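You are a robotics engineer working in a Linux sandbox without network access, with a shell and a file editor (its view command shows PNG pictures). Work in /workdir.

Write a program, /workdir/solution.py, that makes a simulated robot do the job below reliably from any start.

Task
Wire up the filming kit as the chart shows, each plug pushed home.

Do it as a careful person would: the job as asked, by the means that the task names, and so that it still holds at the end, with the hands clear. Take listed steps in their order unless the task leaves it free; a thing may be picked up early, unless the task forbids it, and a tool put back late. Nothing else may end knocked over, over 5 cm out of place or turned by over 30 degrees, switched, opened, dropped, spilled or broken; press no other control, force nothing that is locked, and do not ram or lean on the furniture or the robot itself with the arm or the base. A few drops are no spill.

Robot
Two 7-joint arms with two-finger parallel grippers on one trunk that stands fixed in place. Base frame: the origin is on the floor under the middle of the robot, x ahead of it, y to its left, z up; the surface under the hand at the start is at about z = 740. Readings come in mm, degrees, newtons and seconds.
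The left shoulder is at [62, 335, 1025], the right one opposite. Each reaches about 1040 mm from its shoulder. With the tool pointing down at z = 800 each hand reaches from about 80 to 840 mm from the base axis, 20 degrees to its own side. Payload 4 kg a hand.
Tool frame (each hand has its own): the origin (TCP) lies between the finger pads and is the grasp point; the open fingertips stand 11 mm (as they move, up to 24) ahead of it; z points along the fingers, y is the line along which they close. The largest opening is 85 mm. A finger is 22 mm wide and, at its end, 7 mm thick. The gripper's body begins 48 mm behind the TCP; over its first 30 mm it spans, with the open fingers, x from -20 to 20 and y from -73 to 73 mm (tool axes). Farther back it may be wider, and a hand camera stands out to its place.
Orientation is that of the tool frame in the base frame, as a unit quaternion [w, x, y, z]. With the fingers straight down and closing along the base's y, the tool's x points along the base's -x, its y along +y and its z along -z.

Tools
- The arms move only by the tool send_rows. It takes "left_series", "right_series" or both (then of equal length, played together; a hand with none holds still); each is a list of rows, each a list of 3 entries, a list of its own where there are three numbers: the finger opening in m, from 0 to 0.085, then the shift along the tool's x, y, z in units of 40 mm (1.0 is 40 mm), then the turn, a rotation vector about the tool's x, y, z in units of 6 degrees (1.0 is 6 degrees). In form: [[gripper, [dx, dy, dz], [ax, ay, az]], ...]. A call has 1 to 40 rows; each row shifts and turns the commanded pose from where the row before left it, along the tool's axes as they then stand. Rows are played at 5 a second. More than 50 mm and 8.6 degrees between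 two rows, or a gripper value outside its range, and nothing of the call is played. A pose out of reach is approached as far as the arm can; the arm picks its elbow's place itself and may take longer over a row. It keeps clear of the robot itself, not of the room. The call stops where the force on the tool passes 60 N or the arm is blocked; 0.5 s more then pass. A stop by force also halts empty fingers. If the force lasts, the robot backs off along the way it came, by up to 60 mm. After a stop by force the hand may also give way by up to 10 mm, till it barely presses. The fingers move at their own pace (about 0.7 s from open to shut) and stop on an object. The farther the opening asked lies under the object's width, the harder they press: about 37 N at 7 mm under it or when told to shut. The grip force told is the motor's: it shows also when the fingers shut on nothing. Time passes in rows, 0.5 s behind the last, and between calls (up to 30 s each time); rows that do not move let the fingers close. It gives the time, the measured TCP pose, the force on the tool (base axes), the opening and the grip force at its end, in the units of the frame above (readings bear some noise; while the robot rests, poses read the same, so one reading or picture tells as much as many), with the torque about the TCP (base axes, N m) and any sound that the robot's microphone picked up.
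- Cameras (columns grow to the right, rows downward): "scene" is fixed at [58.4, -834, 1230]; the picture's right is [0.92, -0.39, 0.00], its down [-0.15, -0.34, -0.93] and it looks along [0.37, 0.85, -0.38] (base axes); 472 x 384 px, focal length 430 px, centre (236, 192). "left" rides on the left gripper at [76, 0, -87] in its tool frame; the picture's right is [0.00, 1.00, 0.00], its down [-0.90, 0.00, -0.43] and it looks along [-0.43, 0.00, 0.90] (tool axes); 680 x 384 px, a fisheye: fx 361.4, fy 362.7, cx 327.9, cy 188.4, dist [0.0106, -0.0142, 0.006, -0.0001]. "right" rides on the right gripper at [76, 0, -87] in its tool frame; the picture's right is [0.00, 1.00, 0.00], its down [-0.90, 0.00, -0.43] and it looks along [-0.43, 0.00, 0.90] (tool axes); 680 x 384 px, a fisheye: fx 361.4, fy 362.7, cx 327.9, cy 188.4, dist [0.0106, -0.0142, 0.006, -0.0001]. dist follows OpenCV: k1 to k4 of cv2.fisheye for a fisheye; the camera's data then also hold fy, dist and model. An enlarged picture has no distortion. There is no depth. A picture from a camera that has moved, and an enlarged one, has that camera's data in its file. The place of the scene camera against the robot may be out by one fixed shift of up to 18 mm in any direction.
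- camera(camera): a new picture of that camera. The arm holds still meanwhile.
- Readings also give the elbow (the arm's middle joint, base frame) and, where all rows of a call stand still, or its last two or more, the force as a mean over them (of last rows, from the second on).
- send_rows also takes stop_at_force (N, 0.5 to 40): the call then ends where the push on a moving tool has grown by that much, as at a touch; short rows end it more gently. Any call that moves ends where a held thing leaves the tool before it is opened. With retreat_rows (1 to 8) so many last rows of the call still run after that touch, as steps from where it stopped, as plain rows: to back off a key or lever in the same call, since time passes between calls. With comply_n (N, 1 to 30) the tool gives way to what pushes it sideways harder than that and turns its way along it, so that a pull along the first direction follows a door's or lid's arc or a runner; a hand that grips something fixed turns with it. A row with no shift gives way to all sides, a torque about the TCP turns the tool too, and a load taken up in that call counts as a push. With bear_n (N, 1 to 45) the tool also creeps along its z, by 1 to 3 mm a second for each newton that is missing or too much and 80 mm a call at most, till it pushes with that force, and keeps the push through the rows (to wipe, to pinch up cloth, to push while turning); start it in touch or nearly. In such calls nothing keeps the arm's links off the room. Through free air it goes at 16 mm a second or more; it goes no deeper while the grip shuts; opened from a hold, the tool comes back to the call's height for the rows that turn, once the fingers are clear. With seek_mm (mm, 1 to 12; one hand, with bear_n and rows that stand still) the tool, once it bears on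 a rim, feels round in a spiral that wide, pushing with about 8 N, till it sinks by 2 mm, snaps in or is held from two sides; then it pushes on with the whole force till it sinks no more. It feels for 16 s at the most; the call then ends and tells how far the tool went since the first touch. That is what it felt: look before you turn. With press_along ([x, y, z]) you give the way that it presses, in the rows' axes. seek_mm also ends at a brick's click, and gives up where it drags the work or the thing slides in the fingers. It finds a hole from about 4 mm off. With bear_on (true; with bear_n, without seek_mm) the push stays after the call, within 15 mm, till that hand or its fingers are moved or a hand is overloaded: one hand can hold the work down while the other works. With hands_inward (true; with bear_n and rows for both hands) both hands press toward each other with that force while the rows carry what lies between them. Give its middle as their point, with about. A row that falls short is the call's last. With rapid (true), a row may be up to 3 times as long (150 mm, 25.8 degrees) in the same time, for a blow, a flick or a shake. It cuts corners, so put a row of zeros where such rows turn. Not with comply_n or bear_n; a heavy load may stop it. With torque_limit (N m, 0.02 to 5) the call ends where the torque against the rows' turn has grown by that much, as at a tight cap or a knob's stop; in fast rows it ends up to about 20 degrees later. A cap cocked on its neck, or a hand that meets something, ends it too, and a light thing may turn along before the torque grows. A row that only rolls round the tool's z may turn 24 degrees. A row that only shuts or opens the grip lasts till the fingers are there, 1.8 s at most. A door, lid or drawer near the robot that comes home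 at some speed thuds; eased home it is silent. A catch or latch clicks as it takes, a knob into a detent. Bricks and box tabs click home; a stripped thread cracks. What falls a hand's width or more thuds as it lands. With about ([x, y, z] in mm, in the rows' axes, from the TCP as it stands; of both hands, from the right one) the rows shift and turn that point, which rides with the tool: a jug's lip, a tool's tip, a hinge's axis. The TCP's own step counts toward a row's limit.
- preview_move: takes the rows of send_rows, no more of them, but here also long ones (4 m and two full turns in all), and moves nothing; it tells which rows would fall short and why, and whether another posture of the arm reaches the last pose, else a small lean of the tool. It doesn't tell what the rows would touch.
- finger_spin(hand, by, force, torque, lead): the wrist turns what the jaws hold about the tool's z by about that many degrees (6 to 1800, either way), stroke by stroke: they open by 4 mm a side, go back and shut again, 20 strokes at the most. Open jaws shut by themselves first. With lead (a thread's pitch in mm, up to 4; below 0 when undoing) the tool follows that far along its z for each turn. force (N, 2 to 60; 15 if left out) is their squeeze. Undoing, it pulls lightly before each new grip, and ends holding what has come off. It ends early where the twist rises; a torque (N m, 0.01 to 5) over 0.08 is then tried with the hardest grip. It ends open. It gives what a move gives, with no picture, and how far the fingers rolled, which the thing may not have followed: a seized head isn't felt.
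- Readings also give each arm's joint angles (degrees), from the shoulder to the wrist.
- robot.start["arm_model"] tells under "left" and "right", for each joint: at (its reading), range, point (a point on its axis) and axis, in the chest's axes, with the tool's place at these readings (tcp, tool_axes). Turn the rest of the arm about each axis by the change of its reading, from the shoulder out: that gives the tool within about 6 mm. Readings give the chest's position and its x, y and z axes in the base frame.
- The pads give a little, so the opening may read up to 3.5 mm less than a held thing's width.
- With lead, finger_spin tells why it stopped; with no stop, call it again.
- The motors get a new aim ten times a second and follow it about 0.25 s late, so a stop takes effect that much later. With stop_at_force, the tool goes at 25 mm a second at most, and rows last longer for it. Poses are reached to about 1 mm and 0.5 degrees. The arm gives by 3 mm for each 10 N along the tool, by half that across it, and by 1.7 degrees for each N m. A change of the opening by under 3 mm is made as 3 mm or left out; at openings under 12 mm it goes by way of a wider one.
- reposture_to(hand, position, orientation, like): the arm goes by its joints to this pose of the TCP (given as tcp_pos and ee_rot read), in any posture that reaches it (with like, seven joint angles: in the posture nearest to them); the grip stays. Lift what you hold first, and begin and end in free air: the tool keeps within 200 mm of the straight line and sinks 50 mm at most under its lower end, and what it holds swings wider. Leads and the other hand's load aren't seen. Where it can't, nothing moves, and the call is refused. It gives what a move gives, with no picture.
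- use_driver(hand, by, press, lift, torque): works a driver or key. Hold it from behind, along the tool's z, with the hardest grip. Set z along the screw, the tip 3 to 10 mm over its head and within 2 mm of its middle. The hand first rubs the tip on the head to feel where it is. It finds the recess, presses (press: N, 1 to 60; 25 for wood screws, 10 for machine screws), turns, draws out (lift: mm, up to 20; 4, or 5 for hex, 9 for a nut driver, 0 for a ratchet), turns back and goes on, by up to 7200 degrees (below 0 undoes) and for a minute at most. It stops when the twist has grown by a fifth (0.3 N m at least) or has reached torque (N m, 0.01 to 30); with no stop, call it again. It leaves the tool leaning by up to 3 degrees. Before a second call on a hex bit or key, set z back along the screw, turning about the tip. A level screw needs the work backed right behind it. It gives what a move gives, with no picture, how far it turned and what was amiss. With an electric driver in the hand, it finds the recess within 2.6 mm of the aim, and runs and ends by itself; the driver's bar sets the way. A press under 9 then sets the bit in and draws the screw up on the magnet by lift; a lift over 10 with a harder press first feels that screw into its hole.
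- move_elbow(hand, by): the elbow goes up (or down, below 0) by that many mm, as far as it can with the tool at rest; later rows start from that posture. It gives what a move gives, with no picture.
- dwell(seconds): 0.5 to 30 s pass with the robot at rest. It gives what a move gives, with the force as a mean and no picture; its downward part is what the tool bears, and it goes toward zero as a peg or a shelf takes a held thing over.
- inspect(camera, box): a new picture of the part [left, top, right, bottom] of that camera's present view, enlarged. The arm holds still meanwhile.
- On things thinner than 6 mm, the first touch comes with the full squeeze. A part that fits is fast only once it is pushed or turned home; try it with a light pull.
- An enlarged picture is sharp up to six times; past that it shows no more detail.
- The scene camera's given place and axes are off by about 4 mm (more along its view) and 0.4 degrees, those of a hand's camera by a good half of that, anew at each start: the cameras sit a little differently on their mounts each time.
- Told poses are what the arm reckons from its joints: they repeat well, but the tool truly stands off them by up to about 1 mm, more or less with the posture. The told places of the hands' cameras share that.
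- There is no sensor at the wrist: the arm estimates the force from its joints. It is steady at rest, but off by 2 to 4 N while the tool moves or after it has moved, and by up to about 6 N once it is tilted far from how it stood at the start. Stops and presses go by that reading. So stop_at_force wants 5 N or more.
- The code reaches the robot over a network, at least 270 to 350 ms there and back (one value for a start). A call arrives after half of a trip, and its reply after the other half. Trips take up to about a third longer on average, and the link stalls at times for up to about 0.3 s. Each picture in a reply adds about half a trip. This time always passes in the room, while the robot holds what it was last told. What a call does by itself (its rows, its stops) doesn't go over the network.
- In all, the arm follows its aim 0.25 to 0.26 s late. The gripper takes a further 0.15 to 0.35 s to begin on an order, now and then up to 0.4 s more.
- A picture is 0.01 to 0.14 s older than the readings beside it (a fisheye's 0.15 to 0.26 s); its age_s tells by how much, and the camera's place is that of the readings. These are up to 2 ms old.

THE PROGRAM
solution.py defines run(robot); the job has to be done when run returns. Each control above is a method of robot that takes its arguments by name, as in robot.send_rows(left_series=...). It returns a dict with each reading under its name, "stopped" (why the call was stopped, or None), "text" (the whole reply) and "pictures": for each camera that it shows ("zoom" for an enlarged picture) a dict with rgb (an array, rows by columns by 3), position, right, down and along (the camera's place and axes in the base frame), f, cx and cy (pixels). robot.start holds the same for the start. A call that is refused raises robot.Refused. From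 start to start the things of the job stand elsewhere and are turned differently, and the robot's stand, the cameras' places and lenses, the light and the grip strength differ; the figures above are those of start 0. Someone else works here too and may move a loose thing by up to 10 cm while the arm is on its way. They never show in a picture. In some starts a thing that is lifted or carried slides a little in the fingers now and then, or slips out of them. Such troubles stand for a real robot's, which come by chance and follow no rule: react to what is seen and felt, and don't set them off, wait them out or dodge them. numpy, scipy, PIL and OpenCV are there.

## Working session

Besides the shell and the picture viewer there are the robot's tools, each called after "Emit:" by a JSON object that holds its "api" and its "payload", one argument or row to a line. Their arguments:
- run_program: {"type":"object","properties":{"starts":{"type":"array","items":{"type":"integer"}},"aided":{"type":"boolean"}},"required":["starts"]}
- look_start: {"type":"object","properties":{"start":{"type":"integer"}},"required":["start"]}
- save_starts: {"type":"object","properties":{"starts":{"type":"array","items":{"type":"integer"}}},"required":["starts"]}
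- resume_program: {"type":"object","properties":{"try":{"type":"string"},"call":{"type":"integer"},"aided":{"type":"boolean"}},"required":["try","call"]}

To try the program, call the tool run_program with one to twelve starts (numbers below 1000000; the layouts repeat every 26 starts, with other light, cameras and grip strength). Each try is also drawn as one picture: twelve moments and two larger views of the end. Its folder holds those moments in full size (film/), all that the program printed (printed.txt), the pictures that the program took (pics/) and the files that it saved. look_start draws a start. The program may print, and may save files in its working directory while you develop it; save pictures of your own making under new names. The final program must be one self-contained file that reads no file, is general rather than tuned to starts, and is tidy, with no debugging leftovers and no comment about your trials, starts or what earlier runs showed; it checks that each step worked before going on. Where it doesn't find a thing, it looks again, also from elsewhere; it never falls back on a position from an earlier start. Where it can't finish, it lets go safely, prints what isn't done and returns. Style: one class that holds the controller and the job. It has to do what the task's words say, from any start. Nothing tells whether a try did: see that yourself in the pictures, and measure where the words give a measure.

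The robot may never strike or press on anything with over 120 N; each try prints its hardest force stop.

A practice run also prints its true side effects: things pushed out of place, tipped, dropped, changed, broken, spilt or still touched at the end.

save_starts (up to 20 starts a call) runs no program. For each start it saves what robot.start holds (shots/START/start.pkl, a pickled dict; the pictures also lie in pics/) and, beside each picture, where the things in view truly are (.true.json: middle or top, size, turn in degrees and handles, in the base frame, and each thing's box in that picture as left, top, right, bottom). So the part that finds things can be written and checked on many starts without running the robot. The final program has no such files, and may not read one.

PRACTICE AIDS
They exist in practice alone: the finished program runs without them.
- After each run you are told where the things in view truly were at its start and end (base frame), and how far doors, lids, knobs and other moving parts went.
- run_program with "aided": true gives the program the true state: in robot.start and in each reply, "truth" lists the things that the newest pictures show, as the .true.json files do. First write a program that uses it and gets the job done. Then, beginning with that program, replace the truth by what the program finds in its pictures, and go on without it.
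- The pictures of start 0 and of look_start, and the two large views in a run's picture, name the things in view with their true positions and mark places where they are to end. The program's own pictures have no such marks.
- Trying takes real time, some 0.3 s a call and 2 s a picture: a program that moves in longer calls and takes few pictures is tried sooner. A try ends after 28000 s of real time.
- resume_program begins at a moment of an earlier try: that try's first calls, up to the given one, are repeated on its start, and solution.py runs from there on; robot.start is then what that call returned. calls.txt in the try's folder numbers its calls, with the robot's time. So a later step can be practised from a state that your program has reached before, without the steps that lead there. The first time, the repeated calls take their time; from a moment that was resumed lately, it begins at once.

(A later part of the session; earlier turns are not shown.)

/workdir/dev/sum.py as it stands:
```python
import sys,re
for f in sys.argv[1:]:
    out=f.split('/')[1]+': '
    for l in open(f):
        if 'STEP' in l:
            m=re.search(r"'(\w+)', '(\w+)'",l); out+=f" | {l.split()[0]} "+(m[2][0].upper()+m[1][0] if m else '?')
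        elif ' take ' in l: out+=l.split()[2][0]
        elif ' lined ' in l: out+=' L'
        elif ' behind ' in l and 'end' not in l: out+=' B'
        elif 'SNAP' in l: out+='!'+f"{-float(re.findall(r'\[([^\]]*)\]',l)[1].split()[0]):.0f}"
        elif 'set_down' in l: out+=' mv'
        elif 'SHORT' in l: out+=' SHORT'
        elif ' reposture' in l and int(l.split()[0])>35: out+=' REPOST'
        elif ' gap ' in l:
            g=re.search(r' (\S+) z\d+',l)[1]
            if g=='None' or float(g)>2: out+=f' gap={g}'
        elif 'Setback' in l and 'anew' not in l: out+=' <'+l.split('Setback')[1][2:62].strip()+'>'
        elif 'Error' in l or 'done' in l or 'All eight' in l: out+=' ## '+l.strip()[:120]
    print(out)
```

```bash
cd /workdir && cat src/d_job.py
```

```text
    # ------------------------------------------------------------ choosing what to do

    def free_ports(self, colour):
        return [port for port in CHART[colour] if port not in self.seated]

    def can_plug(self, hand, port):
        return all(posture(hand, (self.ports[port] + offset, tool_axes(0, TILT))) is not None
                   for offset in ((-15, 0, 22), (-65, 0, 22), (-55, 0, 90)))

    def within_cable(self, colour, place, spare):
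        return all(np.linalg.norm(self.ports[port] - place) < CABLE - spare
                   for port in CHART[colour] if port in self.seated)

    def grasps(self, hand, plan, colour, pose, wide, skews):
        """The ways in which a hand can take a plug or a stretch of cable, the best first.

        A grasp is square if it holds a plug so that it can go into a port; any other serves to move it.
        """
        others = np.any([mask for name, mask in plan.leads.items() if name != colour], axis=0)
        anything = others | plan.leads[colour]
        found = []
        for skew, flip, tilt, room in product(skews, (0, 180), (TILT, 38.0), (7.0, 4.5)):
            square = abs(skew) <= 30 and flip == 0 and tilt == TILT and wide > 6
            opening = wide / np.cos(np.radians(skew)) + 20 * np.tan(np.radians(abs(skew))) + 2 * room
            level = turn(UP, heading(pose[1]) + skew + flip)
            heel = pose[0] - level[:, 0] * (13.0 if square else 6.0 if tilt == TILT else 1.0)
            heel[2] = TABLE_Z + (0.8 if wide > 6 else 0.3)
            axes = level @ tool_axes(0, tilt)
            tool = heel - axes @ FINGER_HEEL, axes
            if not (self.off_devices(tool, opening) and self.off_seated(tool, opening)):
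                continue
            if posture(hand, tool) is None or posture(hand, shifted(tool, UP * (CLEAR_Z - tool[0][2]))) is None:
                continue
            landing, swept = (heel + np.array(list(product(np.arange(-3, 17, 2.0), np.r_[across, -across], (0,)))) @ level.T
                              for across in (opening / 2 + np.arange(-1, 9, 1.5), np.arange(0, opening / 2, 1.5)))
            crowd = look_up(plan, anything, landing).mean() + look_up(plan, others, swept).mean()
            cost = 150 * crowd + 0.25 * abs(skew) + flip / 30 + 0.3 * (tilt - TILT) + (7 - room)
            found.append(SimpleNamespace(hand=hand, tool=tool, opening=opening, cost=cost,
                                         square=square and crowd < 0.04))
        return sorted(found, key=lambda grasp: grasp.cost - 20 * grasp.square)

    def port_for(self, plug, partner):
        """The port for a plug: such that its lead does not cross itself, or the farther one if both are far."""
        ports = sorted(self.free_ports(plug.colour), key=lambda port: abs(self.ports[port][1] - plug.pose[0][1]))
        if partner is None or len(ports) == 1:
            return ports[0]
        far = [min(abs(self.ports[port][1] - end.pose[0][1]) for port in ports) > 200 for end in (plug, partner)]
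        if any(far):
            return max(ports, key=lambda port: abs(self.ports[port][1] - partner.pose[0][1]))
        on_left = (plug.pose[0] - partner.pose[0]) @ (plug.pose[1][:, 1] + partner.pose[1][:, 1]) > 0
        return max(ports, key=lambda port: self.ports[port][1] * (1 if on_left else -1))

    def failures_near(self, colour, place, hand=None):
        """How often a lead was tried in vain at a place; tries with the same hand count half as much again."""
        return sum(1 + 0.5 * (tried == hand) for name, spot, tried in self.failures
                   if name == colour and np.linalg.norm((spot - place)[:2]) < 30)

    def blocks(self, plug, colour):
        """Whether a lead, once plugged in, would hang over a plug by the devices or over the start of its cable."""
        place, axes = plug.pose
        return place[0] > self.face - 85 and any(abs(place[1] - back * axes[1, 0] - self.ports[port][1]) < 80
                                                 for port in self.free_ports(colour) for back in (0, 50, 100))

    def choose(self, plans):
        """The most promising next step; None if there is none.

        The leads go in the order of the chart, but plugs that a lead would cover are first taken out of its way.
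        """
        def offer(cost, place, hand, action, *arguments):
            cost += 25 * self.failures_near(colour, place, hand)
            steps.append(SimpleNamespace(cost=cost, mark=(colour, place, hand), action=action, arguments=arguments))

        steps = []
        for rank, colour in enumerate(CHART):
            wanted, plugs = len(self.free_ports(colour)), []
            if not wanted:
                continue
            for plug in sorted((plug for plan in plans for plug in self.loose_plugs(plan, colour)),
                               key=lambda plug: np.linalg.norm(plug.pose[0] - plug.plan.eye) / 2000 - plug.score):
                if len(plugs) < wanted and all(np.linalg.norm(plug.pose[0] - other.pose[0]) > 18 for other in plugs):
                    plugs.append(plug)
            for plug in plugs:
                place = plug.pose[0]
                port = self.port_for(plug, next((other for other in plugs if other is not plug), None))
                due = next(due for due, name in enumerate(CHART) if name == colour or self.blocks(plug, name))
                cost = 130 * due - 70 * (place[0] > self.face - 85) + 20 * (due < rank)
                cost += 100 * max(0, 0.85 - plug.score) + 0.01 * abs(self.ports[port][1] - place[1])
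                for hand in SIDE:
                    for grasp in self.grasps(hand, plug.plan, colour, plug.pose, PLUGS[colour].wide, SKEWS)[:1]:
                        direct = grasp.square and self.can_plug(hand, port) and due == rank
                        far = max(0, -SIDE[hand] * self.ports[port][1]) * direct + max(0, -SIDE[hand] * place[1])
                        offer(cost + grasp.cost + 20 * (not direct) + 0.04 * far, place, hand,
                              self.take_plug, plug, grasp, port, due == rank, plans)
                offer(cost + 55, place, None, self.drag_out, colour, place, plans, False)
            if len(plugs) < wanted:
                place = self.lost_end(colour, plugs, plans)
                if place is not None:
                    offer(130 * rank + 40, place, None, self.drag_out, colour, place, plans, True)
        return min(steps, key=lambda step: step.cost, default=None)

    def lost_end(self, colour, plugs, plans):
        """Where a lead whose plug does not show is likeliest to have it: off the table or by the devices."""
        cells = np.vstack([np.argwhere(cv2.blur(np.float32(plan.leads[colour]), (5, 5)) > 0.5) + plan.low for plan in plans])
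        known = [plug.pose[0][:2] for plug in plugs] + [self.ports[port][:2] for port in CHART[colour] if port in self.seated]
        if not len(cells):
            return None
        apart = np.min([np.linalg.norm(cells - end, axis=1) for end in known] or [np.full(len(cells), 100.0)], axis=0)
        inside = np.minimum(cells[:, 0] - self.edge, self.face - cells[:, 0])
        likely = 0.1 * apart - np.minimum(inside, 40) - 100 * (apart < 70)
        return np.r_[cells[likely.argmax()], TABLE_Z]

    def spot_for(self, hand, plug, port, held, plans):
        """The tool's pose at which to set a plug down, in the clear and so that it can be taken square."""
        lying = [cv2.distanceTransform(np.uint8(~np.any([mask for name, mask in plan.leads.items() if name != plug.colour
                                                         or self.free_ports(name) != [port]], axis=0)), cv2.DIST_L2, 3)
                 for plan in plans]
        anchor, spots = plug.pose[0] - 130 * plug.pose[1][:, 0], []
        for x, y in product(np.arange(self.edge + 60, self.face - 95, 20.0), np.arange(-400, 401, 25.0)):
            place = np.array([x, self.middle + y, plug.pose[0][2]])
            trail = place - anchor
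            pose = place, turn(UP, np.degrees(np.arctan2(trail[1], trail[0])))
            plan, free = min(zip(plans, lying), key=lambda pair: abs(pair[0].eye[1] - place[1]))
            room = look_up(plan, free, place + np.outer((-25, -8, 8, 25), pose[1][:, 0])).min()
            cost = (0.1 * np.linalg.norm(place - plug.pose[0]) + 0.3 * max(0, 130 - np.linalg.norm(trail))
                    + 2 * max(0, 28 - room) + 0.03 * abs(place[1] - self.ports[port][1])
                    + 0.05 * abs(self.face - 150 - x) + 30 * self.failures_near(plug.colour, place))
            if self.within_cable(plug.colour, place, 60):
                spots.append((cost, pose))
        takers = [taker for taker in SIDE if self.can_plug(taker, port)]
        for _, pose in sorted(spots, key=lambda spot: spot[0]):
            tool = compose(pose, invert(held))
            retakes = [(pose[0] + pose[1] @ [-10, 0, 22] + shift, pose[1] @ tool_axes(yaw, TILT))
                       for yaw, shift in product((-15, 15), (-15 * AHEAD, 15 * AHEAD, 120 * UP))]
            if (all(posture(hand, shifted(tool, UP * rise)) is not None for rise in (0, 120))
                    and all(self.off_devices(grasp, 45) and self.off_seated(grasp, 45) for grasp in [tool, *retakes])
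                    and any(all(posture(taker, retake) is not None for retake in retakes) for taker in takers)
                    and self.carry_route(hand, plug.colour, shifted(tool, UP * 25))):
                return tool
        raise Setback("no room to set the plug down")

    # ------------------------------------------------------------ the steps

    def close_look(self, hand, plug):
        """Find a plug again from just above it."""
        place = plug.pose[0]
        view = self.zoom(hand, place, 75)
        plan = self.plan_of(view, place[:2] - 80, place[:2] + 80, place[2])
        self.trim(plan)
        near = [seen for seen in self.loose_plugs(plan, plug.colour) if np.linalg.norm(seen.pose[0] - place) < 35]
        if not near:
            raise Setback("the plug is not where it was seen")
        seen = min(near, key=lambda seen: np.linalg.norm(seen.pose[0] - place) - 50 * seen.score)
        place, axes = max((fit_plug([view], plug.colour, compose(seen.pose, (0 * UP, turn(LEFT, pitch))),
                                    (5, 5, 0.7, 1, 3, 10)) for pitch in (0, -18, 18)), key=lambda fit: fit[1])[0]
        seen.pose = resting(plug.colour, place, heading(axes), pitch_of(axes))
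        return seen

    def come_down(self, grasp):
        """Lower the open fingers to a grasp, stopping at a touch."""
        hand = grasp.hand
        self.opening[hand] = grasp.opening
        if not self.move(hand, shifted(grasp.tool, UP * 30), step=15, stop_at_force=12):
            raise Setback("something is in the way")
        self.move(hand, grasp.tool, step=3, stop_at_force=7)
        if self.pose(hand)[0][2] > grasp.tool[0][2] + 6:
            raise Setback("the fingers met something")

    def take_plug(self, plug, grasp, port, due, plans):
        """Take a loose plug and put it into its port, if that is due and the grasp allows; else move it into the open."""
        hand, colour, kind = grasp.hand, plug.colour, PLUGS[plug.colour]
        self.make_room(hand, plug.pose[0], self.ports[port])
        if due and grasp.square and self.can_plug(hand, port):
            self.sight_port(hand, port)
        for _ in range(3):
            self.travel(hand, shifted(grasp.tool, UP * HOVER), max(grasp.opening, 40))
            self.spread_elbow(hand)
            plug = self.close_look(hand, plug)
            options, before = self.grasps(hand, plug.plan, colour, plug.pose, kind.wide, SKEWS), grasp
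            if not options:
                raise Setback("the plug can't be taken as it lies")
            grasp = options[0]
            if np.linalg.norm(turn_between(before.tool[1], grasp.tool[1])) < 12:
                break
        self.travel(hand, shifted(grasp.tool, UP * HOVER), grasp.opening)
        self.come_down(grasp)
        self.grip(hand, 0)
        if self.width(hand) < 0.5 * kind.thick:
            raise Setback("the fingers shut on nothing")
        tool, (place, axes) = self.pose(hand), plug.pose
        yaw = heading(axes) + self.holds(hand, colour) * ((heading(tool[1]) - heading(axes) + 90) % 180 - 90)
        held = compose(invert(tool), resting(colour, place, yaw, pitch_of(axes)))
        if due and grasp.square and self.holds(hand, colour) and (hand, port) in self.sighted:
            seen, share = self.look_in_hand(hand, colour, held)
            place, axes = compose(tool, seen)
            lying = resting(colour, place, yaw, pitch_of(axes))
            seen = self.along_ray(hand, seen, UP, lying[0][2] - place[2])
            hold = seen[0], tool[1].T @ lying[1]
            before_port = self.tool_for(hand, port, hold, kind.tip + 25)
            if share > 0.5 and self.can_push(hold) and self.carry_route(hand, colour, before_port):
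                self.carry(hand, colour, before_port)
                self.plug_in(hand, colour, port, self.check_hold(hand, colour, hold, seen))
                return
        self.failures.append((colour, plug.pose[0], hand))
        self.set_down(hand, colour, self.spot_for(hand, plug, port, held, plans))

    def holds(self, hand, colour):
        """Whether the fingers lie flat on the sides of a plug's body."""
        return abs(self.width(hand) - PLUGS[colour].wide + 0.5) < 2.5

    def can_push(self, held):
        """Whether a plug stands far enough out of the fingers, and at such an angle that the hand clears the devices."""
        place, axes = invert(held)
        return (place + axes @ FINGER_TOE)[0] < HALF_BODY + 2 and 12 < np.degrees(np.arcsin(axes[0, 2])) < 45

    def set_down(self, hand, colour, tool):
        self.make_room(hand, tool[0])
        self.carry(hand, colour, shifted(tool, UP * 25))
        self.move(hand, shifted(tool, UP * 1.0), step=4, stop_at_force=7)
        self.grip(hand, self.width(hand) + 14)

    def along_ray(self, hand, held, axis, shift):
        """A held plug's pose, moved along the camera's ray till it has shifted by so much along a base axis."""
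        ray = held[0] - self.mount[hand][0]
        return shifted(held, ray * shift / (axis @ self.pose(hand)[1] @ ray))

    def look_in_hand(self, hand, colour, held):
        """A held plug's pose in the tool frame, sought round `held` and at its height; and the share of it that fits."""
        tool = self.pose(hand)
        place, axes = expected = compose(tool, held)
        view = self.zoom(hand, place - 2 * axes[:, 0], 36)
        centred = -held[0][1]
        shifts = [(0, 0, 0), (0, centred - 2, 0), (0, centred + 2, 0)]
        shifts += product((0, -5, 5, -10, 10), [centred], (0, -12, 12))
        fits = [fit_plug([view], colour, compose(expected, (np.array([along, aside, 0]), turn(LEFT, pitch))),
                         (3, 3, 3, 1, 3, 2), gripped=True) for along, aside, pitch in shifts]
        seen, share = max(fits, key=lambda fit: fit[1] - 0.005 * abs(pitch_of(fit[0][1]) - pitch_of(axes)))
        return compose(invert(tool), (at_level(view, seen[0], place[2]), seen[1])), share

    def check_hold(self, hand, colour, held, seen):
        """The pose of a carried plug in the tool frame: `held`, moved by as much as it has slid since it was `seen`."""
        now, share = self.look_in_hand(hand, colour, seen)
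        held = now[0], held[1] @ turn(LEFT, turn_between(seen[1], now[1])[1])
        if not (share > 0.45 and self.holds(hand, colour) and self.can_push(held)):
            raise Setback("the plug has slid too far in the fingers")
        return held

    def drag_out(self, colour, place, plans, hidden):
        """Draw a plug that can't be taken into the open by its cable."""
        plan = min(plans, key=lambda plan: abs(plan.eye[1] - place[1]))
        self.failures.append((colour, place, None))
        stretch, grasp = self.cable_grasp(colour, plan, place, 45 * (not hidden), SIDE)
        hand = grasp.hand
        self.make_room(hand, stretch[0])
        self.travel(hand, shifted(grasp.tool, UP * HOVER), max(grasp.opening, 40))
        self.spread_elbow(hand)
        close = self.plan_of(self.zoom(hand, stretch[0], 60), stretch[0][:2] - 50, stretch[0][:2] + 50, TABLE_Z + 2)
        self.trim(close)
        stretch, grasp = self.cable_grasp(colour, close, stretch[0], 0, [hand])
        self.travel(hand, shifted(grasp.tool, UP * HOVER), grasp.opening)
        self.come_down(grasp)
        self.grip(hand, 0)
        if self.width(hand) < 1:
            raise Setback("the fingers missed the cable")
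        trailing = place - AHEAD * 100 * (hidden and place[0] < self.edge + 30)
        length = np.linalg.norm((trailing - stretch[0])[:2])
        goals = []
        for x, y in product(np.arange(self.edge + 40, self.face - 80, 25.0), np.arange(-300, 301, 30.0)):
            shift = np.array([x - stretch[0][0], y, 0])
            end, tool = dragged(trailing, stretch[0], shift, length), shifted(grasp.tool, shift)
            slack = min(CABLE - length - 30, CABLE) if not hidden else 0
            taut = any(np.linalg.norm(self.ports[port] - stretch[0] - shift) >
                       max(slack, np.linalg.norm(self.ports[port] - stretch[0]))
                       for port in CHART[colour] if port in self.seated)
            if (not taut and abs(stretch[0][1] + y - self.middle) < 480 and self.off_devices(tool, 30, 15)
                    and self.off_seated(tool, 30)
                    and all(posture(hand, shifted(tool, UP * rise)) is not None for rise in (0, 120))):
                cost = max(0, end[0] - self.face + 120) + max(0, self.edge + 90 - end[0]) + 0.1 * np.linalg.norm(shift)
                goals.append((cost + 100 * (np.linalg.norm(end - trailing) < 50), tool))
        if not goals:
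            raise Setback("no room to draw the cable")
        self.set_down(hand, colour, min(goals, key=lambda goal: goal[0])[1])

    def cable_grasp(self, colour, plan, place, beyond, hands):
        """A stretch of cable near a place, but farther than `beyond`, that one of the hands can take; and how."""
        cells = np.argwhere(plan.leads[colour]) + plan.low
        apart = np.linalg.norm(cells - place[:2], axis=1)
        tried, found = [], []
        for cell, distance in sorted(zip(cells, apart), key=lambda pair: pair[1]):
            if distance < beyond or any(np.linalg.norm(cell - other) < 10 for other in tried):
                continue
            if found and 0.15 * distance > min(cost for cost, _, _ in found):
                break
            tried.append(cell)
            near = cells[np.linalg.norm(cells - cell, axis=1) < 12]
            if len(near) < 40:
                continue
            spreads, directions = np.linalg.eigh(np.cov(near.T))
            if spreads[0] > 5 or spreads[1] < 25:
                continue
            stretch = np.r_[near.mean(0), TABLE_Z + 2], turn(UP, np.degrees(np.arctan2(*directions[::-1, 1])))
            for hand in hands:
                for grasp in self.grasps(hand, plan, colour, stretch, 4.5, (0, -30, 30))[:1]:
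                    found.append((grasp.cost + 0.15 * distance - 0.02 * SIDE[hand] * cell[1] + 15, stretch, grasp))
        if not found:
            raise Setback(f"the {colour} cable can't be taken either")
        return min(found, key=lambda option: option[0])[1:]

PLUG_IN

    # ------------------------------------------------------------ the job

    def recheck(self, port):
        """Look at a plug in its port once more, and push it on if it is not home."""
        hand = self.seated[port].hand
        self.make_room(hand, self.ports[port])
        self.travel(hand, self.port_view(self.sighted[hand, port] - AHEAD * HALF_BODY), 40)
        self.make_sure(port)

    def attempt(self, action, *arguments):
        """Do a step, and leave both hands empty and raised however it went. Tells whether it worked."""
        try:
            action(*arguments)
            return True
        except (Setback, self.robot.Refused) as reason:
            print(f"Setback: {reason}.")
            return False
        finally:
            for hand in SIDE:
                if self.aim[hand][0][2] < CLEAR_Z - 5:
                    self.let_go(hand)

    def next_step(self, stray):
        """Look over the table and do the most promising step."""
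        step = self.choose(self.overview(stray))
        if step is None:
            raise Setback("no loose plug shows")
        if not self.attempt(step.action, *step.arguments):
            self.failures.append(step.mark)
            raise Setback("it has to be tried anew")

    def run(self):
        for hand in sorted(SIDE, key=lambda hand: -SIDE[hand] * self.aim[hand][0][1]):
            self.reposture(hand)
        if not self.survey():
            print("Not done: the ports were not all found.")
            return
        wanted = [port for ports in CHART.values() for port in ports]
        stray = np.zeros(3)
        for number in range(MOST_STEPS):
            if len(self.seated) < len(wanted):
                worked = self.attempt(self.next_step, stray)
                stray = np.array([25 * np.cos(2.4 * number) - 10, 50 * np.sin(2.4 * number), 0]) * (not worked)
            elif all([self.attempt(self.recheck, port) for port in PORTS if port in self.seated]):
                break
        for hand in SIDE:
            self.attempt(self.travel, hand, self.rest_pose(hand), 85)
        missing = [port for port in wanted if port not in self.seated or not self.seated[port].home]
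        print(f"Not done: no plug is home in {', '.join(missing)}." if missing else "All eight plugs are home.")


def run(robot):
    Wiring(robot).run()
```

```bash
cd /workdir && cat src/e_plug.py; cat dev/dbg.py; cat dev/opt.py
```

```text
    # ------------------------------------------------------------ plugging

    def tool_for(self, hand, port, held, gap):
        """The tool's pose that holds the plug in line with a port, its body `gap` short of the plate."""
        return compose((self.sighted[hand, port] - AHEAD * (HALF_BODY + gap), np.eye(3)), invert(held))

    def give(self, hand):
        """How far the tool yields, in mm and degrees about the base axes, for each newton that it pushes ahead."""
        model, chest = self.robot.start["arm_model"][hand], np.array(self.robot.start["chest axes"]).T
        spin, shift, axes, points = chest, np.array(self.robot.start["chest position"]), [], []
        for at, now, point, axis in zip(model["at"], self.reply[hand + "_joint angles"], model["point"], model["axis"]):
            axes.append(spin @ axis)
            points.append(spin @ point + shift)
            spin = spin @ turn(axis, now - at)
            shift = points[-1] - spin @ point
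        place, tool = self.pose(hand)
        torques = np.einsum("ij,ij->i", np.cross(place + tool[:, 2] * 23 - points, -AHEAD), axes) / 1000
        yields = np.array(axes) * (torques / JOINT_STIFFNESS)[:, None]
        linear = np.cross(yields, place - points).sum(0) - 0.05 * AHEAD - 0.27 * tool[:, 2] * tool[0, 2]
        return linear, np.degrees(yields.sum(0) + 0.008 * np.cross(tool[:, 2] * 0.023, -AHEAD))

    def line_up(self, hand, tool):
        """Come up to a pose from behind. Gives the aim that keeps the tool on that line, in spite of the arm's sag."""
        self.move(hand, shifted(tool, -9 * AHEAD), step=6)
        line = tool
        for left in (4, 2, 0):
            self.play(hand, between(self.aim[hand], shifted(line, -left * AHEAD), 0, 2))
            line = shifted(line, (tool[0] - self.pose(hand)[0]) * [0, 0.7, 0.7])
        return line

    def push(self, hand, line, forces, limit):
        """Push ahead along a line, with the next of the forces whenever the tool sticks. Gives the x it came to.

        It ends after a plug's snap or at x = limit. The aim leads the tool by as much as the arm gives under the
        force, which keeps the push straight.
        """
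        linear, angular = self.give(hand)
        reached, forces = self.pose(hand)[0][0], list(forces)
        while forces and reached < limit and not self.snapped and not self.reply["stopped"]:
            before = reached
            for _ in range(2):
                pressing = np.r_[reached, line[0][1:]] - linear * forces[0], turn(angular, -forces[0]) @ line[1]
                self.play(hand, between(self.aim[hand], pressing, 0, 2) + [pressing] * 2)
                reached = self.pose(hand)[0][0]
                self.pushed(hand, forces[0])
                if not self.snapped:
                    break
            if reached - before < 0.7:
                forces.pop(0)
        return reached

    def ease_off(self, hand):
        self.play(hand, between(self.aim[hand], self.pose(hand), 0, 5))

    def plug_in(self, hand, colour, port, held):
        """Put a plug that is held before its port into it, and push it home."""
        tip = PLUGS[colour].tip
        self.snapped = False
        for aside in AIMS:
            aimed = compose(held, (np.array([0, *aside]), np.eye(3)))
            home = self.tool_for(hand, port, aimed, 0)[0][0]
            line = self.line_up(hand, self.tool_for(hand, port, aimed, tip + 3))
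            touched = self.push(hand, line, (3, 6, 9), home + 5)
            reached = self.push(hand, line, (12, 15, 18), home + 5)
            if self.snapped or reached > touched + 0.6 or reached > home - tip + 7:
                break
            # The tip rests on the plate. That tells how far from the camera the plug really is.
            held = self.along_ray(hand, held, AHEAD, home - tip - reached)
            self.ease_off(hand)
        else:
            del self.sighted[hand, port]
            raise Setback(f"the plug did not find the opening of {port}")
        reached = self.push(hand, line, GRIP_FORCES, home + 3)
        self.ease_off(hand)
        self.seated[port] = SimpleNamespace(hand=hand, colour=colour, y=self.pose(hand)[0][1], home=self.snapped)
        if not self.snapped:
            self.push_from_behind(port, max(home - reached, 4))
        self.make_sure(port)

    def push_from_behind(self, port, gap):
        """Take a plug that stands out of its port by the strain relief, and push on the back of its body."""
        seat, axes = self.seated[port], tool_axes(0, TILT)
        hand, plate = seat.hand, self.sighted[seat.hand, port][0]
        self.snapped = False
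        for back in (4, 8, 12):
            toe = np.array([plate - gap - 2 * HALF_BODY - back, seat.y, PORT_Z - 2])
            line = toe - axes @ FINGER_TOE, axes
            self.grip(hand, PLUGS[seat.colour].wide + 8)
            self.move(hand, line, step=8)
            self.grip(hand, RELIEF + 1.5)
            if self.width(hand) < RELIEF + 2.8:
                limit = line[0][0] + back + gap + 8
                self.push(hand, line, (3, 6), limit)
                self.grip(hand, 0)
                self.push(hand, line, SHOULDER_FORCES, limit)
                self.ease_off(hand)
                break
        seat.home = self.snapped

    def make_sure(self, port):
        """Let go of a plug and see that it is home in its port; if it stands out, push it on."""
        seat = self.seated[port]
        for pushes in range(3):
            self.grip(seat.hand, PLUGS[seat.colour].wide + 14)
            self.move(seat.hand, self.port_view(self.sighted[seat.hand, port] - AHEAD * HALF_BODY), step=12)
            gap = self.gap_at(seat.hand, port, seat.colour)
            if gap is None:
                del self.seated[port]
                raise Setback(f"no {seat.colour} plug shows in {port}")
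            seat.home = gap < (2.5 if seat.home else 1.5 if pushes else -np.inf)
            if seat.home:
                return
            if pushes < 2:
                self.push_from_behind(port, max(gap, 0))
        raise Setback(f"the {seat.colour} plug does not go home in {port}")


# ======== DEV HOOKS
import builtins, pickle, time, traceback
np.set_printoptions(precision=1, suppress=True, linewidth=200)
W = [None]
def print(*a, **k):
    with open('log.txt', 'a') as f: builtins.print(f"{W[0].reply['clock']:.0f}" if W[0] else '', *a, file=f, **k)
def true_plug(colour, near):
    T = [t for t in W[0].truth if t['name'] == colour + ' plug']
    if not T: return ''
    cs = [np.array(t['centre']) + turn(UP, t['yaw'] + 90)[:, 0] * (10 - PLUGS[colour].tip) / 2 for t in T]
    i = int(np.argmin([np.linalg.norm(c - near) for c in cs]))
    return f"T{cs[i]} {wrap(T[i]['yaw'] + 90):.0f} {T[i]['tilt']}"
def ps(p): return f"{p[0]} {Rotation.from_matrix(p[1]).as_euler('ZYX', degrees=True)}"
def hook(name, after=None, before=None):
    old = getattr(Wiring, name)
    def new(self, *a, **k):
        if before: before(self, *a, **k)
        r = old(self, *a, **k)
        if after: after(self, r, *a, **k)
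        return r
    new.__name__ = name
    setattr(Wiring, name, new)
def enlarge(self, hand, box):
    r = self.robot.inspect(camera=hand, box=[int(side) for side in box]); self.truth = r.get('truth', []); self.npic += 1
    v = make_view(r['pictures']['zoom']); cv2.imwrite(f'z{self.npic:03d}.png', v.rgb[:, :, ::-1])
    pickle.dump(dict(eye=v.eye, focal=v.focal, axes=v.axes, centre=v.centre, truth=self.truth, tool=self.pose(hand), hand=hand), open(f'z{self.npic:03d}.pkl', 'wb'))
    return v
Wiring.enlarge = enlarge; Wiring.npic = 0; Wiring.truth = []; Wiring.ncall = 0
_fit_plug = fit_plug
def fit_plug(views, colour, pose, spread, gripped=False):
    r = _fit_plug(views, colour, pose, spread, gripped)
    return r
hook('__init__', lambda s, r, *a: W.__setitem__(0, s))
hook('survey', lambda s, r: print('survey', r, s.face, s.middle))
hook('choose', lambda s, r, plans: print(f'STEP z{s.npic}', r and (round(r.cost), r.action.__name__, *r.mark), 'edge', s.edge))
hook('take_plug', before=lambda s, plug, g, port, due, plans: print('  take', g.hand, f'head {heading(plug.pose[1]):.0f} score {plug.score:.2f}', port, due))
hook('come_down', lambda s, r, g: print('  down', f'yaw {heading(g.tool[1]):.0f} open {g.opening:.0f} cost {g.cost:.0f} sq {g.square}', s.pose(g.hand)[0] - g.tool[0], s.reply['stopped'] or '', np.round(s.reply[g.hand + '_joint angles']), swivel(s, g.hand)))
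hook('sight_port', lambda s, r, h, p: print(f'  port z{s.npic}', s.sighted[h, p], s.sighted[h, p] - s.ports[p]))
hook('close_look', lambda s, r, h, p: print('  close', f'z{s.npic}', ps(r.pose), true_plug(p.colour, r.pose[0])))
hook('look_in_hand', lambda s, r, h, c, held, *a, **k: print(f'  inhand z{s.npic} w {s.width(h)}', r[0][0], 'd', ps(compose(invert(held), r[0])), f'sh {r[1]:.2f}', compose(s.pose(h), r[0])[0], true_plug(c, s.pose(h)[0])))
hook('gap_at', lambda s, r, h, p, c: print(f'  gap {p}', r if r is None else round(r, 2), f'z{s.npic}', true_plug(c, s.ports[p])))
hook('set_down', before=lambda s, h, c, t: print('  set_down w', s.width(h), s.pose(h)[0], round(heading(s.pose(h)[1])), '->', t[0], round(heading(t[1]))))
hook('reposture', lambda s, r, h: print('  reposture', h, s.pose(h)[0], swivel(s, h)))
def swivel(s, h):
    p, R = s.pose(h); S = SHOULDER * [1, SIDE[h], 1]; u = p - R[:, 2] * WRIST_TO_TCP - S; u /= np.linalg.norm(u); e = s.reply[h + '_elbow'] - S
    a = UP - u[2] * u; a /= np.linalg.norm(a); return round(np.degrees(np.arctan2(SIDE[h] * e @ np.cross(a, u), e @ a)))
hook('follow', lambda s, r, h, poses, **k: r or k.get('stop_at_force') == 7 or print('  SHORT', h, poses[-1][0], round(heading(poses[-1][1])), s.pose(h)[0], round(heading(s.pose(h)[1])), np.round(s.reply[h + '_joint angles']), s.reply['stopped'], s.reply[h + '_ft_force'], swivel(s, h), s.reply['text'][:200].replace('\n', ' ')))
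def pushed(s, h, f):
    print('   push', (s.pose(h)[0] - s.ref).round(1), (np.array(s.reply[h + '_ft_force']) - s.f0).round(0), 'SNAP' * ('heard' in s.reply['text']), f, s.reply['stopped'] or '')
Wiring.pushed = pushed
def lined(s, r, h, tool):
    s.f0 = np.array(s.reply[h + '_ft_force']); s.ref = tool[0] + AHEAD * (s.tip + 3); print('   lined', s.pose(h)[0] - s.ref, r[0] - tool[0])
hook('line_up', lined)
hook('plug_in', before=lambda s, h, c, p, held: setattr(s, 'tip', PLUGS[c].tip))
hook('push_from_behind', lambda s, r, p, gap: print('   behind end w', s.width(s.seated[p].hand)), lambda s, p, gap: print('   behind', round(gap, 1)))
hook('let_go', before=lambda s, h: s.opening[h] == 0 and print('  let_go', s.pose(h)[0], s.width(h)))
def run(robot):
    try: Wiring(robot).run()
    except Exception: print(traceback.format_exc())
    builtins.print(open('log.txt').read().split('\n')[-2][:110])
MOST_STEPS=22
```

```bash
cd /workdir && python3 dev/sum.py runs/014_*/log.txt; grep -v '   push' runs/014_start14/log.txt | cut -c1-200
```

```text
014_start0:  | 37 Yd mv | 82 Yd REPOST <the right arm did not get there.> | 101 Ytr mv | 150 Ytr L!10 | 226 Yd mv | 267 Ytr L!20 | 346 Btl mv | 386 Rtr L L!16 | 513 Rd mv | 562 Rd mv | 617 Rd mv SHORT <the carry ended early (stopped in row 10 (left hand): the fo> | 670 Rd mv | 722 Rtr L!15 | 807 Btr L!18 | 890 Bd mv SHORT <the carry ended early (stopped in row 2 (right hand): the fo> | 926 Bd <the fingers missed the cable.> | 964 Wtl mv | 1014 Wtl L!8 | 1075 Wtl L!8 | 1162 Bd mv SHORT <the carry ended early (stopped in row 2 (right hand): the fo> | 1202 Bd mv | 1244 Bd mv ## 1289 Not done: no plug is home in CAMERA VIDEO.
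014_start11:  | 38 Ytr L!18 | 119 Yd mv | 161 Yd mv | 197 Ytr L!17 | 275 Btl mv | 319 Rtl L!11 | 414 Rd mv | 461 Rd mv | 513 Rd mv SHORT <the carry ended early (stopped in row 5 (left hand): the for> | 553 Rd mv | 602 Rtl <the plug is not where it was seen.> | 620 Rd mv | 673 Rtl mv | 712 Rtl L!13 | 786 Btl L!12 | 862 Btl mv | 903 Btr L!12 | 982 Wtl <the plug has slid too far in the fingers.> SHORT | 1038 Wtl L!14 | 1106 Wtr mv SHORT <the carry ended early (None).> SHORT | 1148 Wtl <the plug has slid too far in the fingers.> | 1201 Wtl mv SHORT <the carry ended early (stopped in row 4 (left hand): the for> SHORT ## 1241 Not done: no plug is home in MONITOR POWER.
014_start14:  | 39 Ytr L!11 | 124 Ytr L!17 | 200 Bd mv | 240 Rtl L B gap=5.4 B gap=5.8 B gap=6.43 <the red plug does not go home in LIGHT POWER.> REPOST | 462 Bd mv | 506 Rtl mv | 547 Rtl mv | 592 Rtl L!11 | 666 Btl mv | 709 Btl mv | 756 Btl mv | 810 Btl mv | 853 Btl mv | 894 Wtl mv | 936 Btl mv | 978 Btl mv | 1036 Btr mv | 1089 Btl mv | 1144 Btr mv | 1199 Btr mv | 1254 Btr L!15 | 1327 Btr mv ## 1371 Not done: no plug is home in LIGHT POWER, MONITOR VIDEO, BATTERY SCREEN, MONITOR POWER.
014_start16:  | 38 Ytl mv | 92 Ytr L L L L B!19 | 251 Ytr mv | 300 Ytr L!19 | 378 Rtl L!10 | 456 Rtl mv | 509 Rtl L!12 | 612 Btl mv | 673 Btl SHORT <the carry ended early (stopped in row 3 (left hand): the for> | 719 Btl L!16 | 793 Btl L!12 | 865 Wtl <the plug is not where it was seen.> | 890 Wtl mv | 940 Wtl L B gap=None <no white plug shows in BATTERY SCREEN.> | 1040 Wtl mv | 1087 Wtl L!15 | 1153 Wd <the fingers missed the cable.> | 1183 Wd mv | 1239 Wtr mv REPOST | 1302 Wtr mv | 1354 Wtl L L B gap=9.46 B gap=8.46 B gap=8.99 <the white plug does not go home in BATTERY SCREEN.> gap=8.75 B gap=12.59 B gap=11.97 <the white plug does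 not go home in BATTERY SCREEN.> ## 1672 Not done: no plug is home in BATTERY SCREEN.
014_start17:  | 40 Ytl <no room to set the plug down.> | 93 Ytr L!19 | 171 Ytr mv | 222 Ytr L!10 | 312 Btl mv | 354 Bd mv | 398 Rtl mv | 465 Rtl L!14 | 559 Rtl L!9 | 631 Bd mv | 675 Btl L!14 | 746 Btl L!15 | 831 Wtl L!10 | 904 Wtl L!19 ## 1041 All eight plugs are home.
014_start8:  | 34 Ytr mv | 99 Ytr L!10 | 208 Ytr mv | 268 Ytr mv | 320 Ytr L!13 | 405 Bd mv | 449 Rtl L!14 | 538 Rtl L!9 | 607 Bd mv | 652 Btr mv | 727 Btl L B!14 | 835 Btr L!10 | 905 Wtl L!12 | 968 Wtl L!13 ## 1120 All eight plugs are home.
13   reposture right [ 420.2 -300.4 1129.6] 39
29   reposture left [ 420.2  300.1 1130.2] 39
34 survey True 501.00594528045065 30.15245223088473
39 STEP z4 (-67, 'take_plug', 'yellow', array([417., -28., 746.]), 'right') edge 201.5
39   take right head 82 score 0.99 RECEIVER OUT True
46   port z5 [ 506.5 -301.3  790. ] [5.5 1.2 0. ]
51   close z6 [417.9 -31.7 748.5] [79.2  9.7  0. ] T[415.6 -33.  746. ] 79 90
59   down yaw 79 open 26 cost 0 sq True [-0.1 -0.   0. ]  [ -10.   59.  -61.  118. -101.  -33.  -20.] 49
61   inhand z7 w 11.9 [-6.2 -1.9 22.7] d [ 2.3 -2.4  0.4] [ -0.7 -12.5   0.2] sh 0.87 [420.7 -29.9 748.5] T[417.6 -33.  746. ] 79 90
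81   inhand z8 w 11.9 [-7.2 -2.  25.7] d [-1.9 -0.1  0.1] [ 0.5 -2.  -0.1] sh 0.85 [ 450.6 -301.5  790.5] T[ 445. -300.  790.] 0 90
88    lined [-16.7   0.1   0.2] [ 0.  -0.3 -0.2]
114   gap RECEIVER OUT -0.74 z9 T[ 485. -300.  790.] 0 90
124 STEP z11 (1, 'take_plug', 'yellow', array([359., -60., 746.]), 'right') edge 201.0
124   take right head 75 score 1.00 CAMERA MIC True
131   port z12 [ 506.4 -141.2  790. ] [ 5.4 -2.2  0. ]
136   close z13 [360.3 -64.1 748.9] [76. 11.  0.] T[357.6 -64.9 746. ] 77 90
144   down yaw 76 open 26 cost 0 sq True [-0.4  0.3  0.1]  [ -8.  52. -55. 131. -83. -26. -46.] 42
146   inhand z14 w 11.9 [-5.2 -1.7 21.9] d [ 1.5 -1.3  0.3] [  0.2 -14.3  -0. ] sh 0.85 [361.9 -62.9 748.9] T[359.5 -64.9 746. ] 76 90
156   inhand z15 w 11.9 [-8. -2. 26.] d [-0.3 -0.3  0. ] [-0.   0.2 -0.1] sh 0.83 [ 451.8 -141.4  789.9] T[ 445. -140.  790.] 0 90
162    lined [-16.4   0.4  -0.4] [ 0.  -0.3 -0.4]
191   gap CAMERA MIC 0.14 z16 T[ 485. -140.  790.] 0 90
200 STEP z18 (137, 'drag_out', 'blue', array([466., 183., 746.]), None) edge 201.0
216   down yaw -95 open 18 cost 6 sq False [ 0.6 -0.6  4.8] stopped in row 10 (left hand): the force on the tool changed by as much as was asked; the commanded pose now lies on the row's line, as far 
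217   set_down w 2.5 [411.7 218.2 771.8] -95 -> [316.4 218.7 767.1] -95
240 STEP z21 (143, 'take_plug', 'red', array([320., -99., 746.]), 'left') edge 201.5
240   take left head 60 score 0.99 LIGHT POWER True
248   port z22 [501.4 398.1 790. ] [ 0.4 -0.7  0. ]
253   close z23 [317.9 -99.7 746. ] [61.1  0.   0. ] T[ 320. -101.  746.] 60 90
262   down yaw 46 open 32 cost 4 sq True [-0.1  0.4  0.4]  [  50.   58.  -39.   85. -126.  -70. -154.] 33
263   inhand z24 w 11.5 [-4.   3.5 25.4] d [1.7 3.5 0. ] [ 0.8 -5.4 -0. ] sh 0.90 [316.5 -96.  746. ] T[317. -99. 746.] 46 90
300   inhand z25 w 11.5 [-3.5  2.5 25.2] d [-0.6 -0.9  0.1] [-0.2  0.3  0. ] sh 0.92 [450.9 398.3 789.1] T[450. 395. 789.] 0 90
307    lined [-12.2  -0.2   0.1] [ 0.  -0.1  0. ]
330    behind 4
360    behind end w 3.2
363   gap LIGHT POWER 5.4 z26 T[480. 394. 788.] 0 94
363    behind 5.4
396    behind end w 3.6
400   gap LIGHT POWER 5.8 z27 T[480. 395. 788.] -2 95
400    behind 5.8
434    behind end w 3.2
437   gap LIGHT POWER 6.43 z28 T[480. 395. 788.] -2 95
437 Setback: the red plug does not go home in LIGHT POWER.
439 Setback: it has to be tried anew.
456   reposture left [ 419.9  420.3 1129.5] 39
462 STEP z30 (174, 'drag_out', 'blue', array([467., 183., 746.]), None) edge 201.0
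476   down yaw -41 open 31 cost 14 sq False [ 0.5 -0.3  0.3]  [-44.  48. -48. 131. -86. -18. -40.] 34
478   set_down w 2.5 [445.4 313.5 767.5] -41 -> [312.9 493.8 767.1] -41
506 STEP z33 (174, 'take_plug', 'red', array([317.,  94., 746.]), 'left') edge 201.5
506   take left head -82 score 0.90 BATTERY LIGHT True
516   close z34 [318.6  94.  746. ] [-79.6   0.    0. ] T[316.  94. 746.] 101 90
524   down yaw -110 open 39 cost 19 sq False [ 0.7 -0.7 -0.4]  [ -20.   62.  -68.  128. -107.  -36.   14.] 56
526   set_down w 11.9 [323.  103.7 767.3] -109 -> [375.9 114.2 767.3] -53
547 STEP z36 (143, 'take_plug', 'red', array([385., 100., 746.]), 'left') edge 201.5
547   take left head -60 score 0.95 BATTERY LIGHT True
554   port z37 [501.9 268.  790. ] [0.9 0.  0. ]
560   close z38 [382.  102.8 746. ] [-61.6   0.    0. ] T[382. 101. 746.] 118 90
562   close z39 [383. 103. 746.] [-61.8   0.    0. ] T[382. 101. 746.] 118 90
570   down yaw -47 open 32 cost 13 sq False [ 0.1  0.1 -0.2]  [ -9.  52. -57. 136. -69. -38. -89.] 43
572   set_down w 11.9 [375.9 110.9 767.5] -47 -> [358.7  90.5 767.5] -74
592 STEP z41 (132, 'take_plug', 'red', array([365.,  78., 746.]), 'left') edge 201.0
592   take left head -75 score 0.96 BATTERY LIGHT True
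596   port z41 [501.9 268.  790. ] [0.9 0.  0. ]
601   close z42 [366.6  75.7 746. ] [-78.1   0.    0. ] T[364.  75. 746.] 102 90
608   down yaw -78 open 26 cost 0 sq True [ 0.5 -0.   0. ]  [-13.  55. -59. 130. -88. -29. -36.] 46
610   inhand z43 w 11.5 [-3.7  1.4 24.6] d [0.9 2.1 0. ] [ 0.4 -5.4 -0.1] sh 0.91 [368.9  75.2 746. ] T[367.  76. 746.] 102 90
625   inhand z44 w 11.5 [-3.8  2.8 24.6] d [ 0.1  1.4 -0. ] [-0.2  0.8 -0. ] sh 0.94 [452.5 269.4 790.7] T[451. 266. 790.] -180 90
632    lined [-12.8   0.2   0.4] [ 0.  -0.3 -0.5]
656   gap BATTERY LIGHT 0.52 z45 T[485. 265. 790.] -180 90
666 STEP z47 (297, 'take_plug', 'blue', array([370., 361., 746.]), 'left') edge 201.5
666   take left head -60 score 0.97 CAMERA VIDEO True
674   close z48 [372.7 356.4 749.3] [-56.5  12.8   0. ] T[370.3 355.6 749. ] -56 78
682   down yaw -72 open 41 cost 26 sq False [-0.1  0.1  0.4]  [ -73.   77.  -84.  131. -102.  -58.   17.] 77
683   set_down w 21.2 [369.1 367.  768.1] -72 -> [396.4 194.3 765.2] -71
709 STEP z50 (262, 'take_plug', 'blue', array([401., 180., 746.]), 'left') edge 201.5
709   take left head -75 score 0.87 MONITOR VIDEO True
718   port z51 [501.6  22.6 790. ] [ 0.6 -0.6  0. ]
722   close z52 [402.4 178.5 746. ] [-73.5   0.    0. ] T[399.1 178.5 751. ] -76 86
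730   down yaw -74 open 35 cost 0 sq True [ 0.  -0.1  0.2]  [-37.  63. -69. 131. -93. -38. -17.] 58
731   set_down w 23.0 [399.3 189.2 767.9] -74 -> [342.8  91.2 767.9] -96
756 STEP z54 (269, 'take_plug', 'blue', array([364., 135., 746.]), 'left') edge 201.5
756   take left head -75 score 0.82 MONITOR VIDEO True
760   port z54 [501.6  22.6 790. ] [ 0.6 -0.6  0. ]
764   close z55 [366.6 121.5 750.3] [-81.3  16.8   0. ] T[358.2 133.5 750. ] -71 90
769   close z56 [359.4 129.5 746. ] [-86.   0.   0.] T[358.2 133.5 750. ] -71 90
772   close z57 [366.4 123.2 750.4] [-77.3  17.2   0. ] T[358.2 133.5 750. ] -71 90
780   down yaw -77 open 35 cost 11 sq False [ 0.1 -0.3  0.1]  [-25.  60. -66. 134. -86. -36. -32.] 54
786   set_down w 12.2 [363.9 133.7 768.1] -78 -> [397.   45.  764.1] -74
810 STEP z59 (261, 'take_plug', 'blue', array([405.,  76., 746.]), 'left') edge 201.5
810   take left head -75 score 0.95 MONITOR VIDEO True
814   port z59 [501.6  22.6 790. ] [ 0.6 -0.6  0. ]
819   close z60 [411.5  57.3 749.8] [-77.   14.6   0. ] T[401.9  68.5 750. ] 97 90
827   down yaw -77 open 35 cost 3 sq True [1.  0.1 1. ]  [-17.  68. -72. 121. -92. -46. -26.] 63
829   set_down w 11.9 [410.1  68.3 768.5] -77 -> [401.3 -29.4 765.1] -85
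853 STEP z62 (263, 'take_plug', 'blue', array([405., -28., 746.]), 'left') edge 201.0
853   take left head -82 score 0.83 MONITOR VIDEO True
857   port z62 [501.6  22.6 790. ] [ 0.6 -0.6  0. ]
862   close z63 [399.9 -31.1 750.6] [ 97.6 -17.8  -0. ] T[401.5 -32.  751. ] -176 90
870   down yaw -82 open 35 cost 6 sq False [ 0.3 -0.3  0.4]  [ -3.  69. -72. 112. -95. -48. -25.] 63
872   set_down w 11.9 [399.8 -27.3 768.1] -83 -> [358.4  13.7 766.1] -71
894 STEP z65 (232, 'take_plug', 'white', array([418. ,  31. , 744.5]), 'left') edge 201.0
894   take left head -38 score 0.99 BATTERY SCREEN False
902   close z66 [417.3  30.8 744.5] [-36.   0.   0.] T[416.4  28.  744. ] -36 90
910   down yaw -36 open 28 cost 0 sq True [-0.1  0.3 -0.7]  [  1.  60. -63. 124. -80. -50. -92.] 51
912   set_down w 14.0 [408.4  37.6 767.2] -36 -> [320.5  -8.7 767.2] -86
936 STEP z68 (260, 'take_plug', 'blue', array([267.,   6., 746.]), 'left') edge 201.0
936   take left head -135 score 0.92 MONITOR VIDEO True
940   port z68 [501.6  22.6 790. ] [ 0.6 -0.6  0. ]
946   close z69 [261.9  -4.5 746. ] [-136.6    0.     0. ] T[270.3   1.4 750. ] 56 90
954   down yaw -137 open 35 cost 0 sq True [-0.1  0.1  0. ]  [  -3.   84.  -89.  117. -102.  -68.   24.] 86
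955   set_down w 11.9 [269.9   3.1 768.5] -136 -> [285.8 -59.9 768.5] -116
978 STEP z71 (267, 'take_plug', 'blue', array([287., 184., 746.]), 'left') edge 201.0
978   take left head 150 score 0.85 CAMERA VIDEO True
986   port z72 [502.1 -87.2 790. ] [1.1 1.6 0. ]
994   close z73 [269.4 177.9 751.3] [159.4  20.6   0. ] T[284.6 176.3 751. ] 148 90
998   close z74 [280.1 175.2 750.3] [138.6 -16.5   0. ] T[284.6 176.3 751. ] 148 90
1001   close z75 [285.  176.4 751.5] [-15.3 -21.6   0. ] T[284.6 176.3 751. ] 148 90
1009   down yaw 165 open 35 cost 8 sq False [-0.4  0.3  0.5]  [ -16.   85.  -90.  119. -114.  -88.   93.] 87
1011   set_down w 11.9 [288.5 175.6 768. ] 165 -> [309.1 125.5 765.5] 149
1036 STEP z77 (262, 'take_plug', 'blue', array([288., -65., 746.]), 'right') edge 201.0
1036   take right head -135 score 0.86 MONITOR VIDEO True
1044   port z78 [506.2  18.5 790. ] [ 5.2 -4.6  0. ]
1053   close z79 [274.1 -67.6 749.6] [-131.1   13.7    0. ] T[288.6 -62.7 751. ] 138 90
1061   down yaw -131 open 35 cost 0 sq True [-0.9 -0.2  0. ]  [  10.   81.  -84.  103. -115.  -91.  117.] 80
1062   set_down w 11.9 [280.5 -59.5 767.9] -131 -> [ 267.6 -132.1  764.9] -119
1089 STEP z81 (266, 'take_plug', 'blue', array([297., 132., 746.]), 'left') edge 201.5
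1089   take left head 135 score 0.99 CAMERA VIDEO True
1093   port z81 [502.1 -87.2 790. ] [1.1 1.6 0. ]
1102   close z82 [293.9 129.2 746. ] [137.9   0.    0. ] T[296.6 130.3 746. ] 137 90
1109   down yaw 138 open 35 cost 0 sq True [ 0.   0.6 -0.1]  [  -1.   80.  -84.  109. -115.  -90.  116.] 79
1111   inhand z83 w 20.9 [-3.8  3.  24.6] d [1.2 2.7 0. ] [ 0.6  0.8 -0.1] sh 0.94 [291.2 127.9 746. ] T[294.6 128.3 746. ] 138 90
1111   set_down w 20.9 [302.1 122.2 767.8] 138 -> [344.8 -84.6 767.8] -110
1144 STEP z85 (268, 'take_plug', 'blue', array([335., -82., 746.]), 'right') edge 201.5
1144   take right head 98 score 0.84 CAMERA VIDEO True
1152   port z86 [506.2 -91.2 790. ] [ 5.2 -2.4  0. ]
1156   close z87 [337.1 -92.  749.6] [-110.9  -14.     0. ] T[333.8 -93.5 746. ] -110 90
1162   close z88 [333.2 -90.6 746. ] [-109.5    0.     0. ] T[333.8 -93.5 746. ] -110 90
1170   down yaw -139 open 50 cost 8 sq True [0.  0.2 0.3]  [   2.   83.  -86.   98. -114.  -95.  121.] 83
1172   inhand z89 w 21.6 [-17.4  -2.2  29.6] d [15.  -2.2  0. ] [  2.  -11.7   1.3] sh 0.30 [320.4 -98.7 746. ] T[325.6 -98.3 747. ] -137 90
1172   set_down w 21.6 [341.9 -83.1 767.9] -139 -> [269.3 -86.4 767.9] -132
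1199 STEP z91 (260, 'take_plug', 'blue', array([ 252., -103.,  746.]), 'right') edge 201.5
1199   take right head -128 score 0.87 CAMERA VIDEO True
1203   port z91 [506.2 -91.2 790. ] [ 5.2 -2.4  0. ]
1212   close z92 [253.8 -99.8 746. ] [-129.8    0.     0. ] T[ 254.7 -103.4  747. ] -130 87
1220   down yaw -130 open 35 cost 0 sq True [0.1 0.1 0.3]  [   7.   82.  -86.  111. -114.  -92.  113.] 83
1222   inhand z93 w 20.9 [-11.   -2.6  27.6] d [ 8.4 -2.5  0. ] [0.4 2.  0.3] sh 0.89 [ 246.5 -104.7  746. ] T[ 252.7 -101.4  747. ] -130 88
1222   set_down w 20.9 [261.1 -91.2 768.2] -130 -> [395.5  95.6 768.2] 58
1254 STEP z95 (266, 'take_plug', 'blue', array([405., 110., 746.]), 'right') edge 201.5
1254   take right head 75 score 1.00 CAMERA VIDEO True
1258   port z95 [506.2 -91.2 790. ] [ 5.2 -2.4  0. ]
1263   close z96 [405.1 107.9 746. ] [75.7  0.   0. ] T[403.1 108.5 746. ] 76 90
1271   down yaw 76 open 35 cost 0 sq True [0.6 0.  0.2]  [  18.   54.  -45.  104. -115.  -27.  -25.] 36
1272   inhand z97 w 20.9 [-10.2  -1.8  27.1] d [ 7.7 -2.4 -0. ] [-0.  -0.4 -0.3] sh 1.00 [409.3 114.7 746. ] T[405.1 107.5 746. ] 76 90
1287   inhand z98 w 21.2 [-9.6 -1.8 26.9] d [-0.6 -0.   0. ] [ 0.3 -1.4  0.1] sh 0.95 [457.2 -91.1 790.3] T[450.5 -90.  791. ] 1 90
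1294    lined [-11.9  -0.4  -0.4] [ 0.   0.5 -0.1]
1318   gap CAMERA VIDEO -0.04 z99 T[484.5 -90.  791. ] 0 88
1327 STEP z101 (269, 'take_plug', 'blue', array([ 221., -156.,  746.]), 'right') edge 201.5
1327   take right head -165 score 0.79 MONITOR VIDEO True
1330   port z101 [506.2  18.5 790. ] [ 5.2 -4.6  0. ]
1338   close z102 [ 221.  -147.7  751. ] [-168.1   19.3    0. ] T[ 225.5 -154.   750. ] -5 90
1346   down yaw -168 open 35 cost 0 sq True [-0.6  0.1 -0.6]  [  -9.   77.  -83.  125. -117.  -73.   83.] 77
1348   set_down w 11.9 [ 231.3 -145.4  767.4] -168 -> [ 274.7 -161.9  763. ] -149
1371 Not done: no plug is home in LIGHT POWER, MONITOR VIDEO, BATTERY SCREEN, MONITOR POWER.
```

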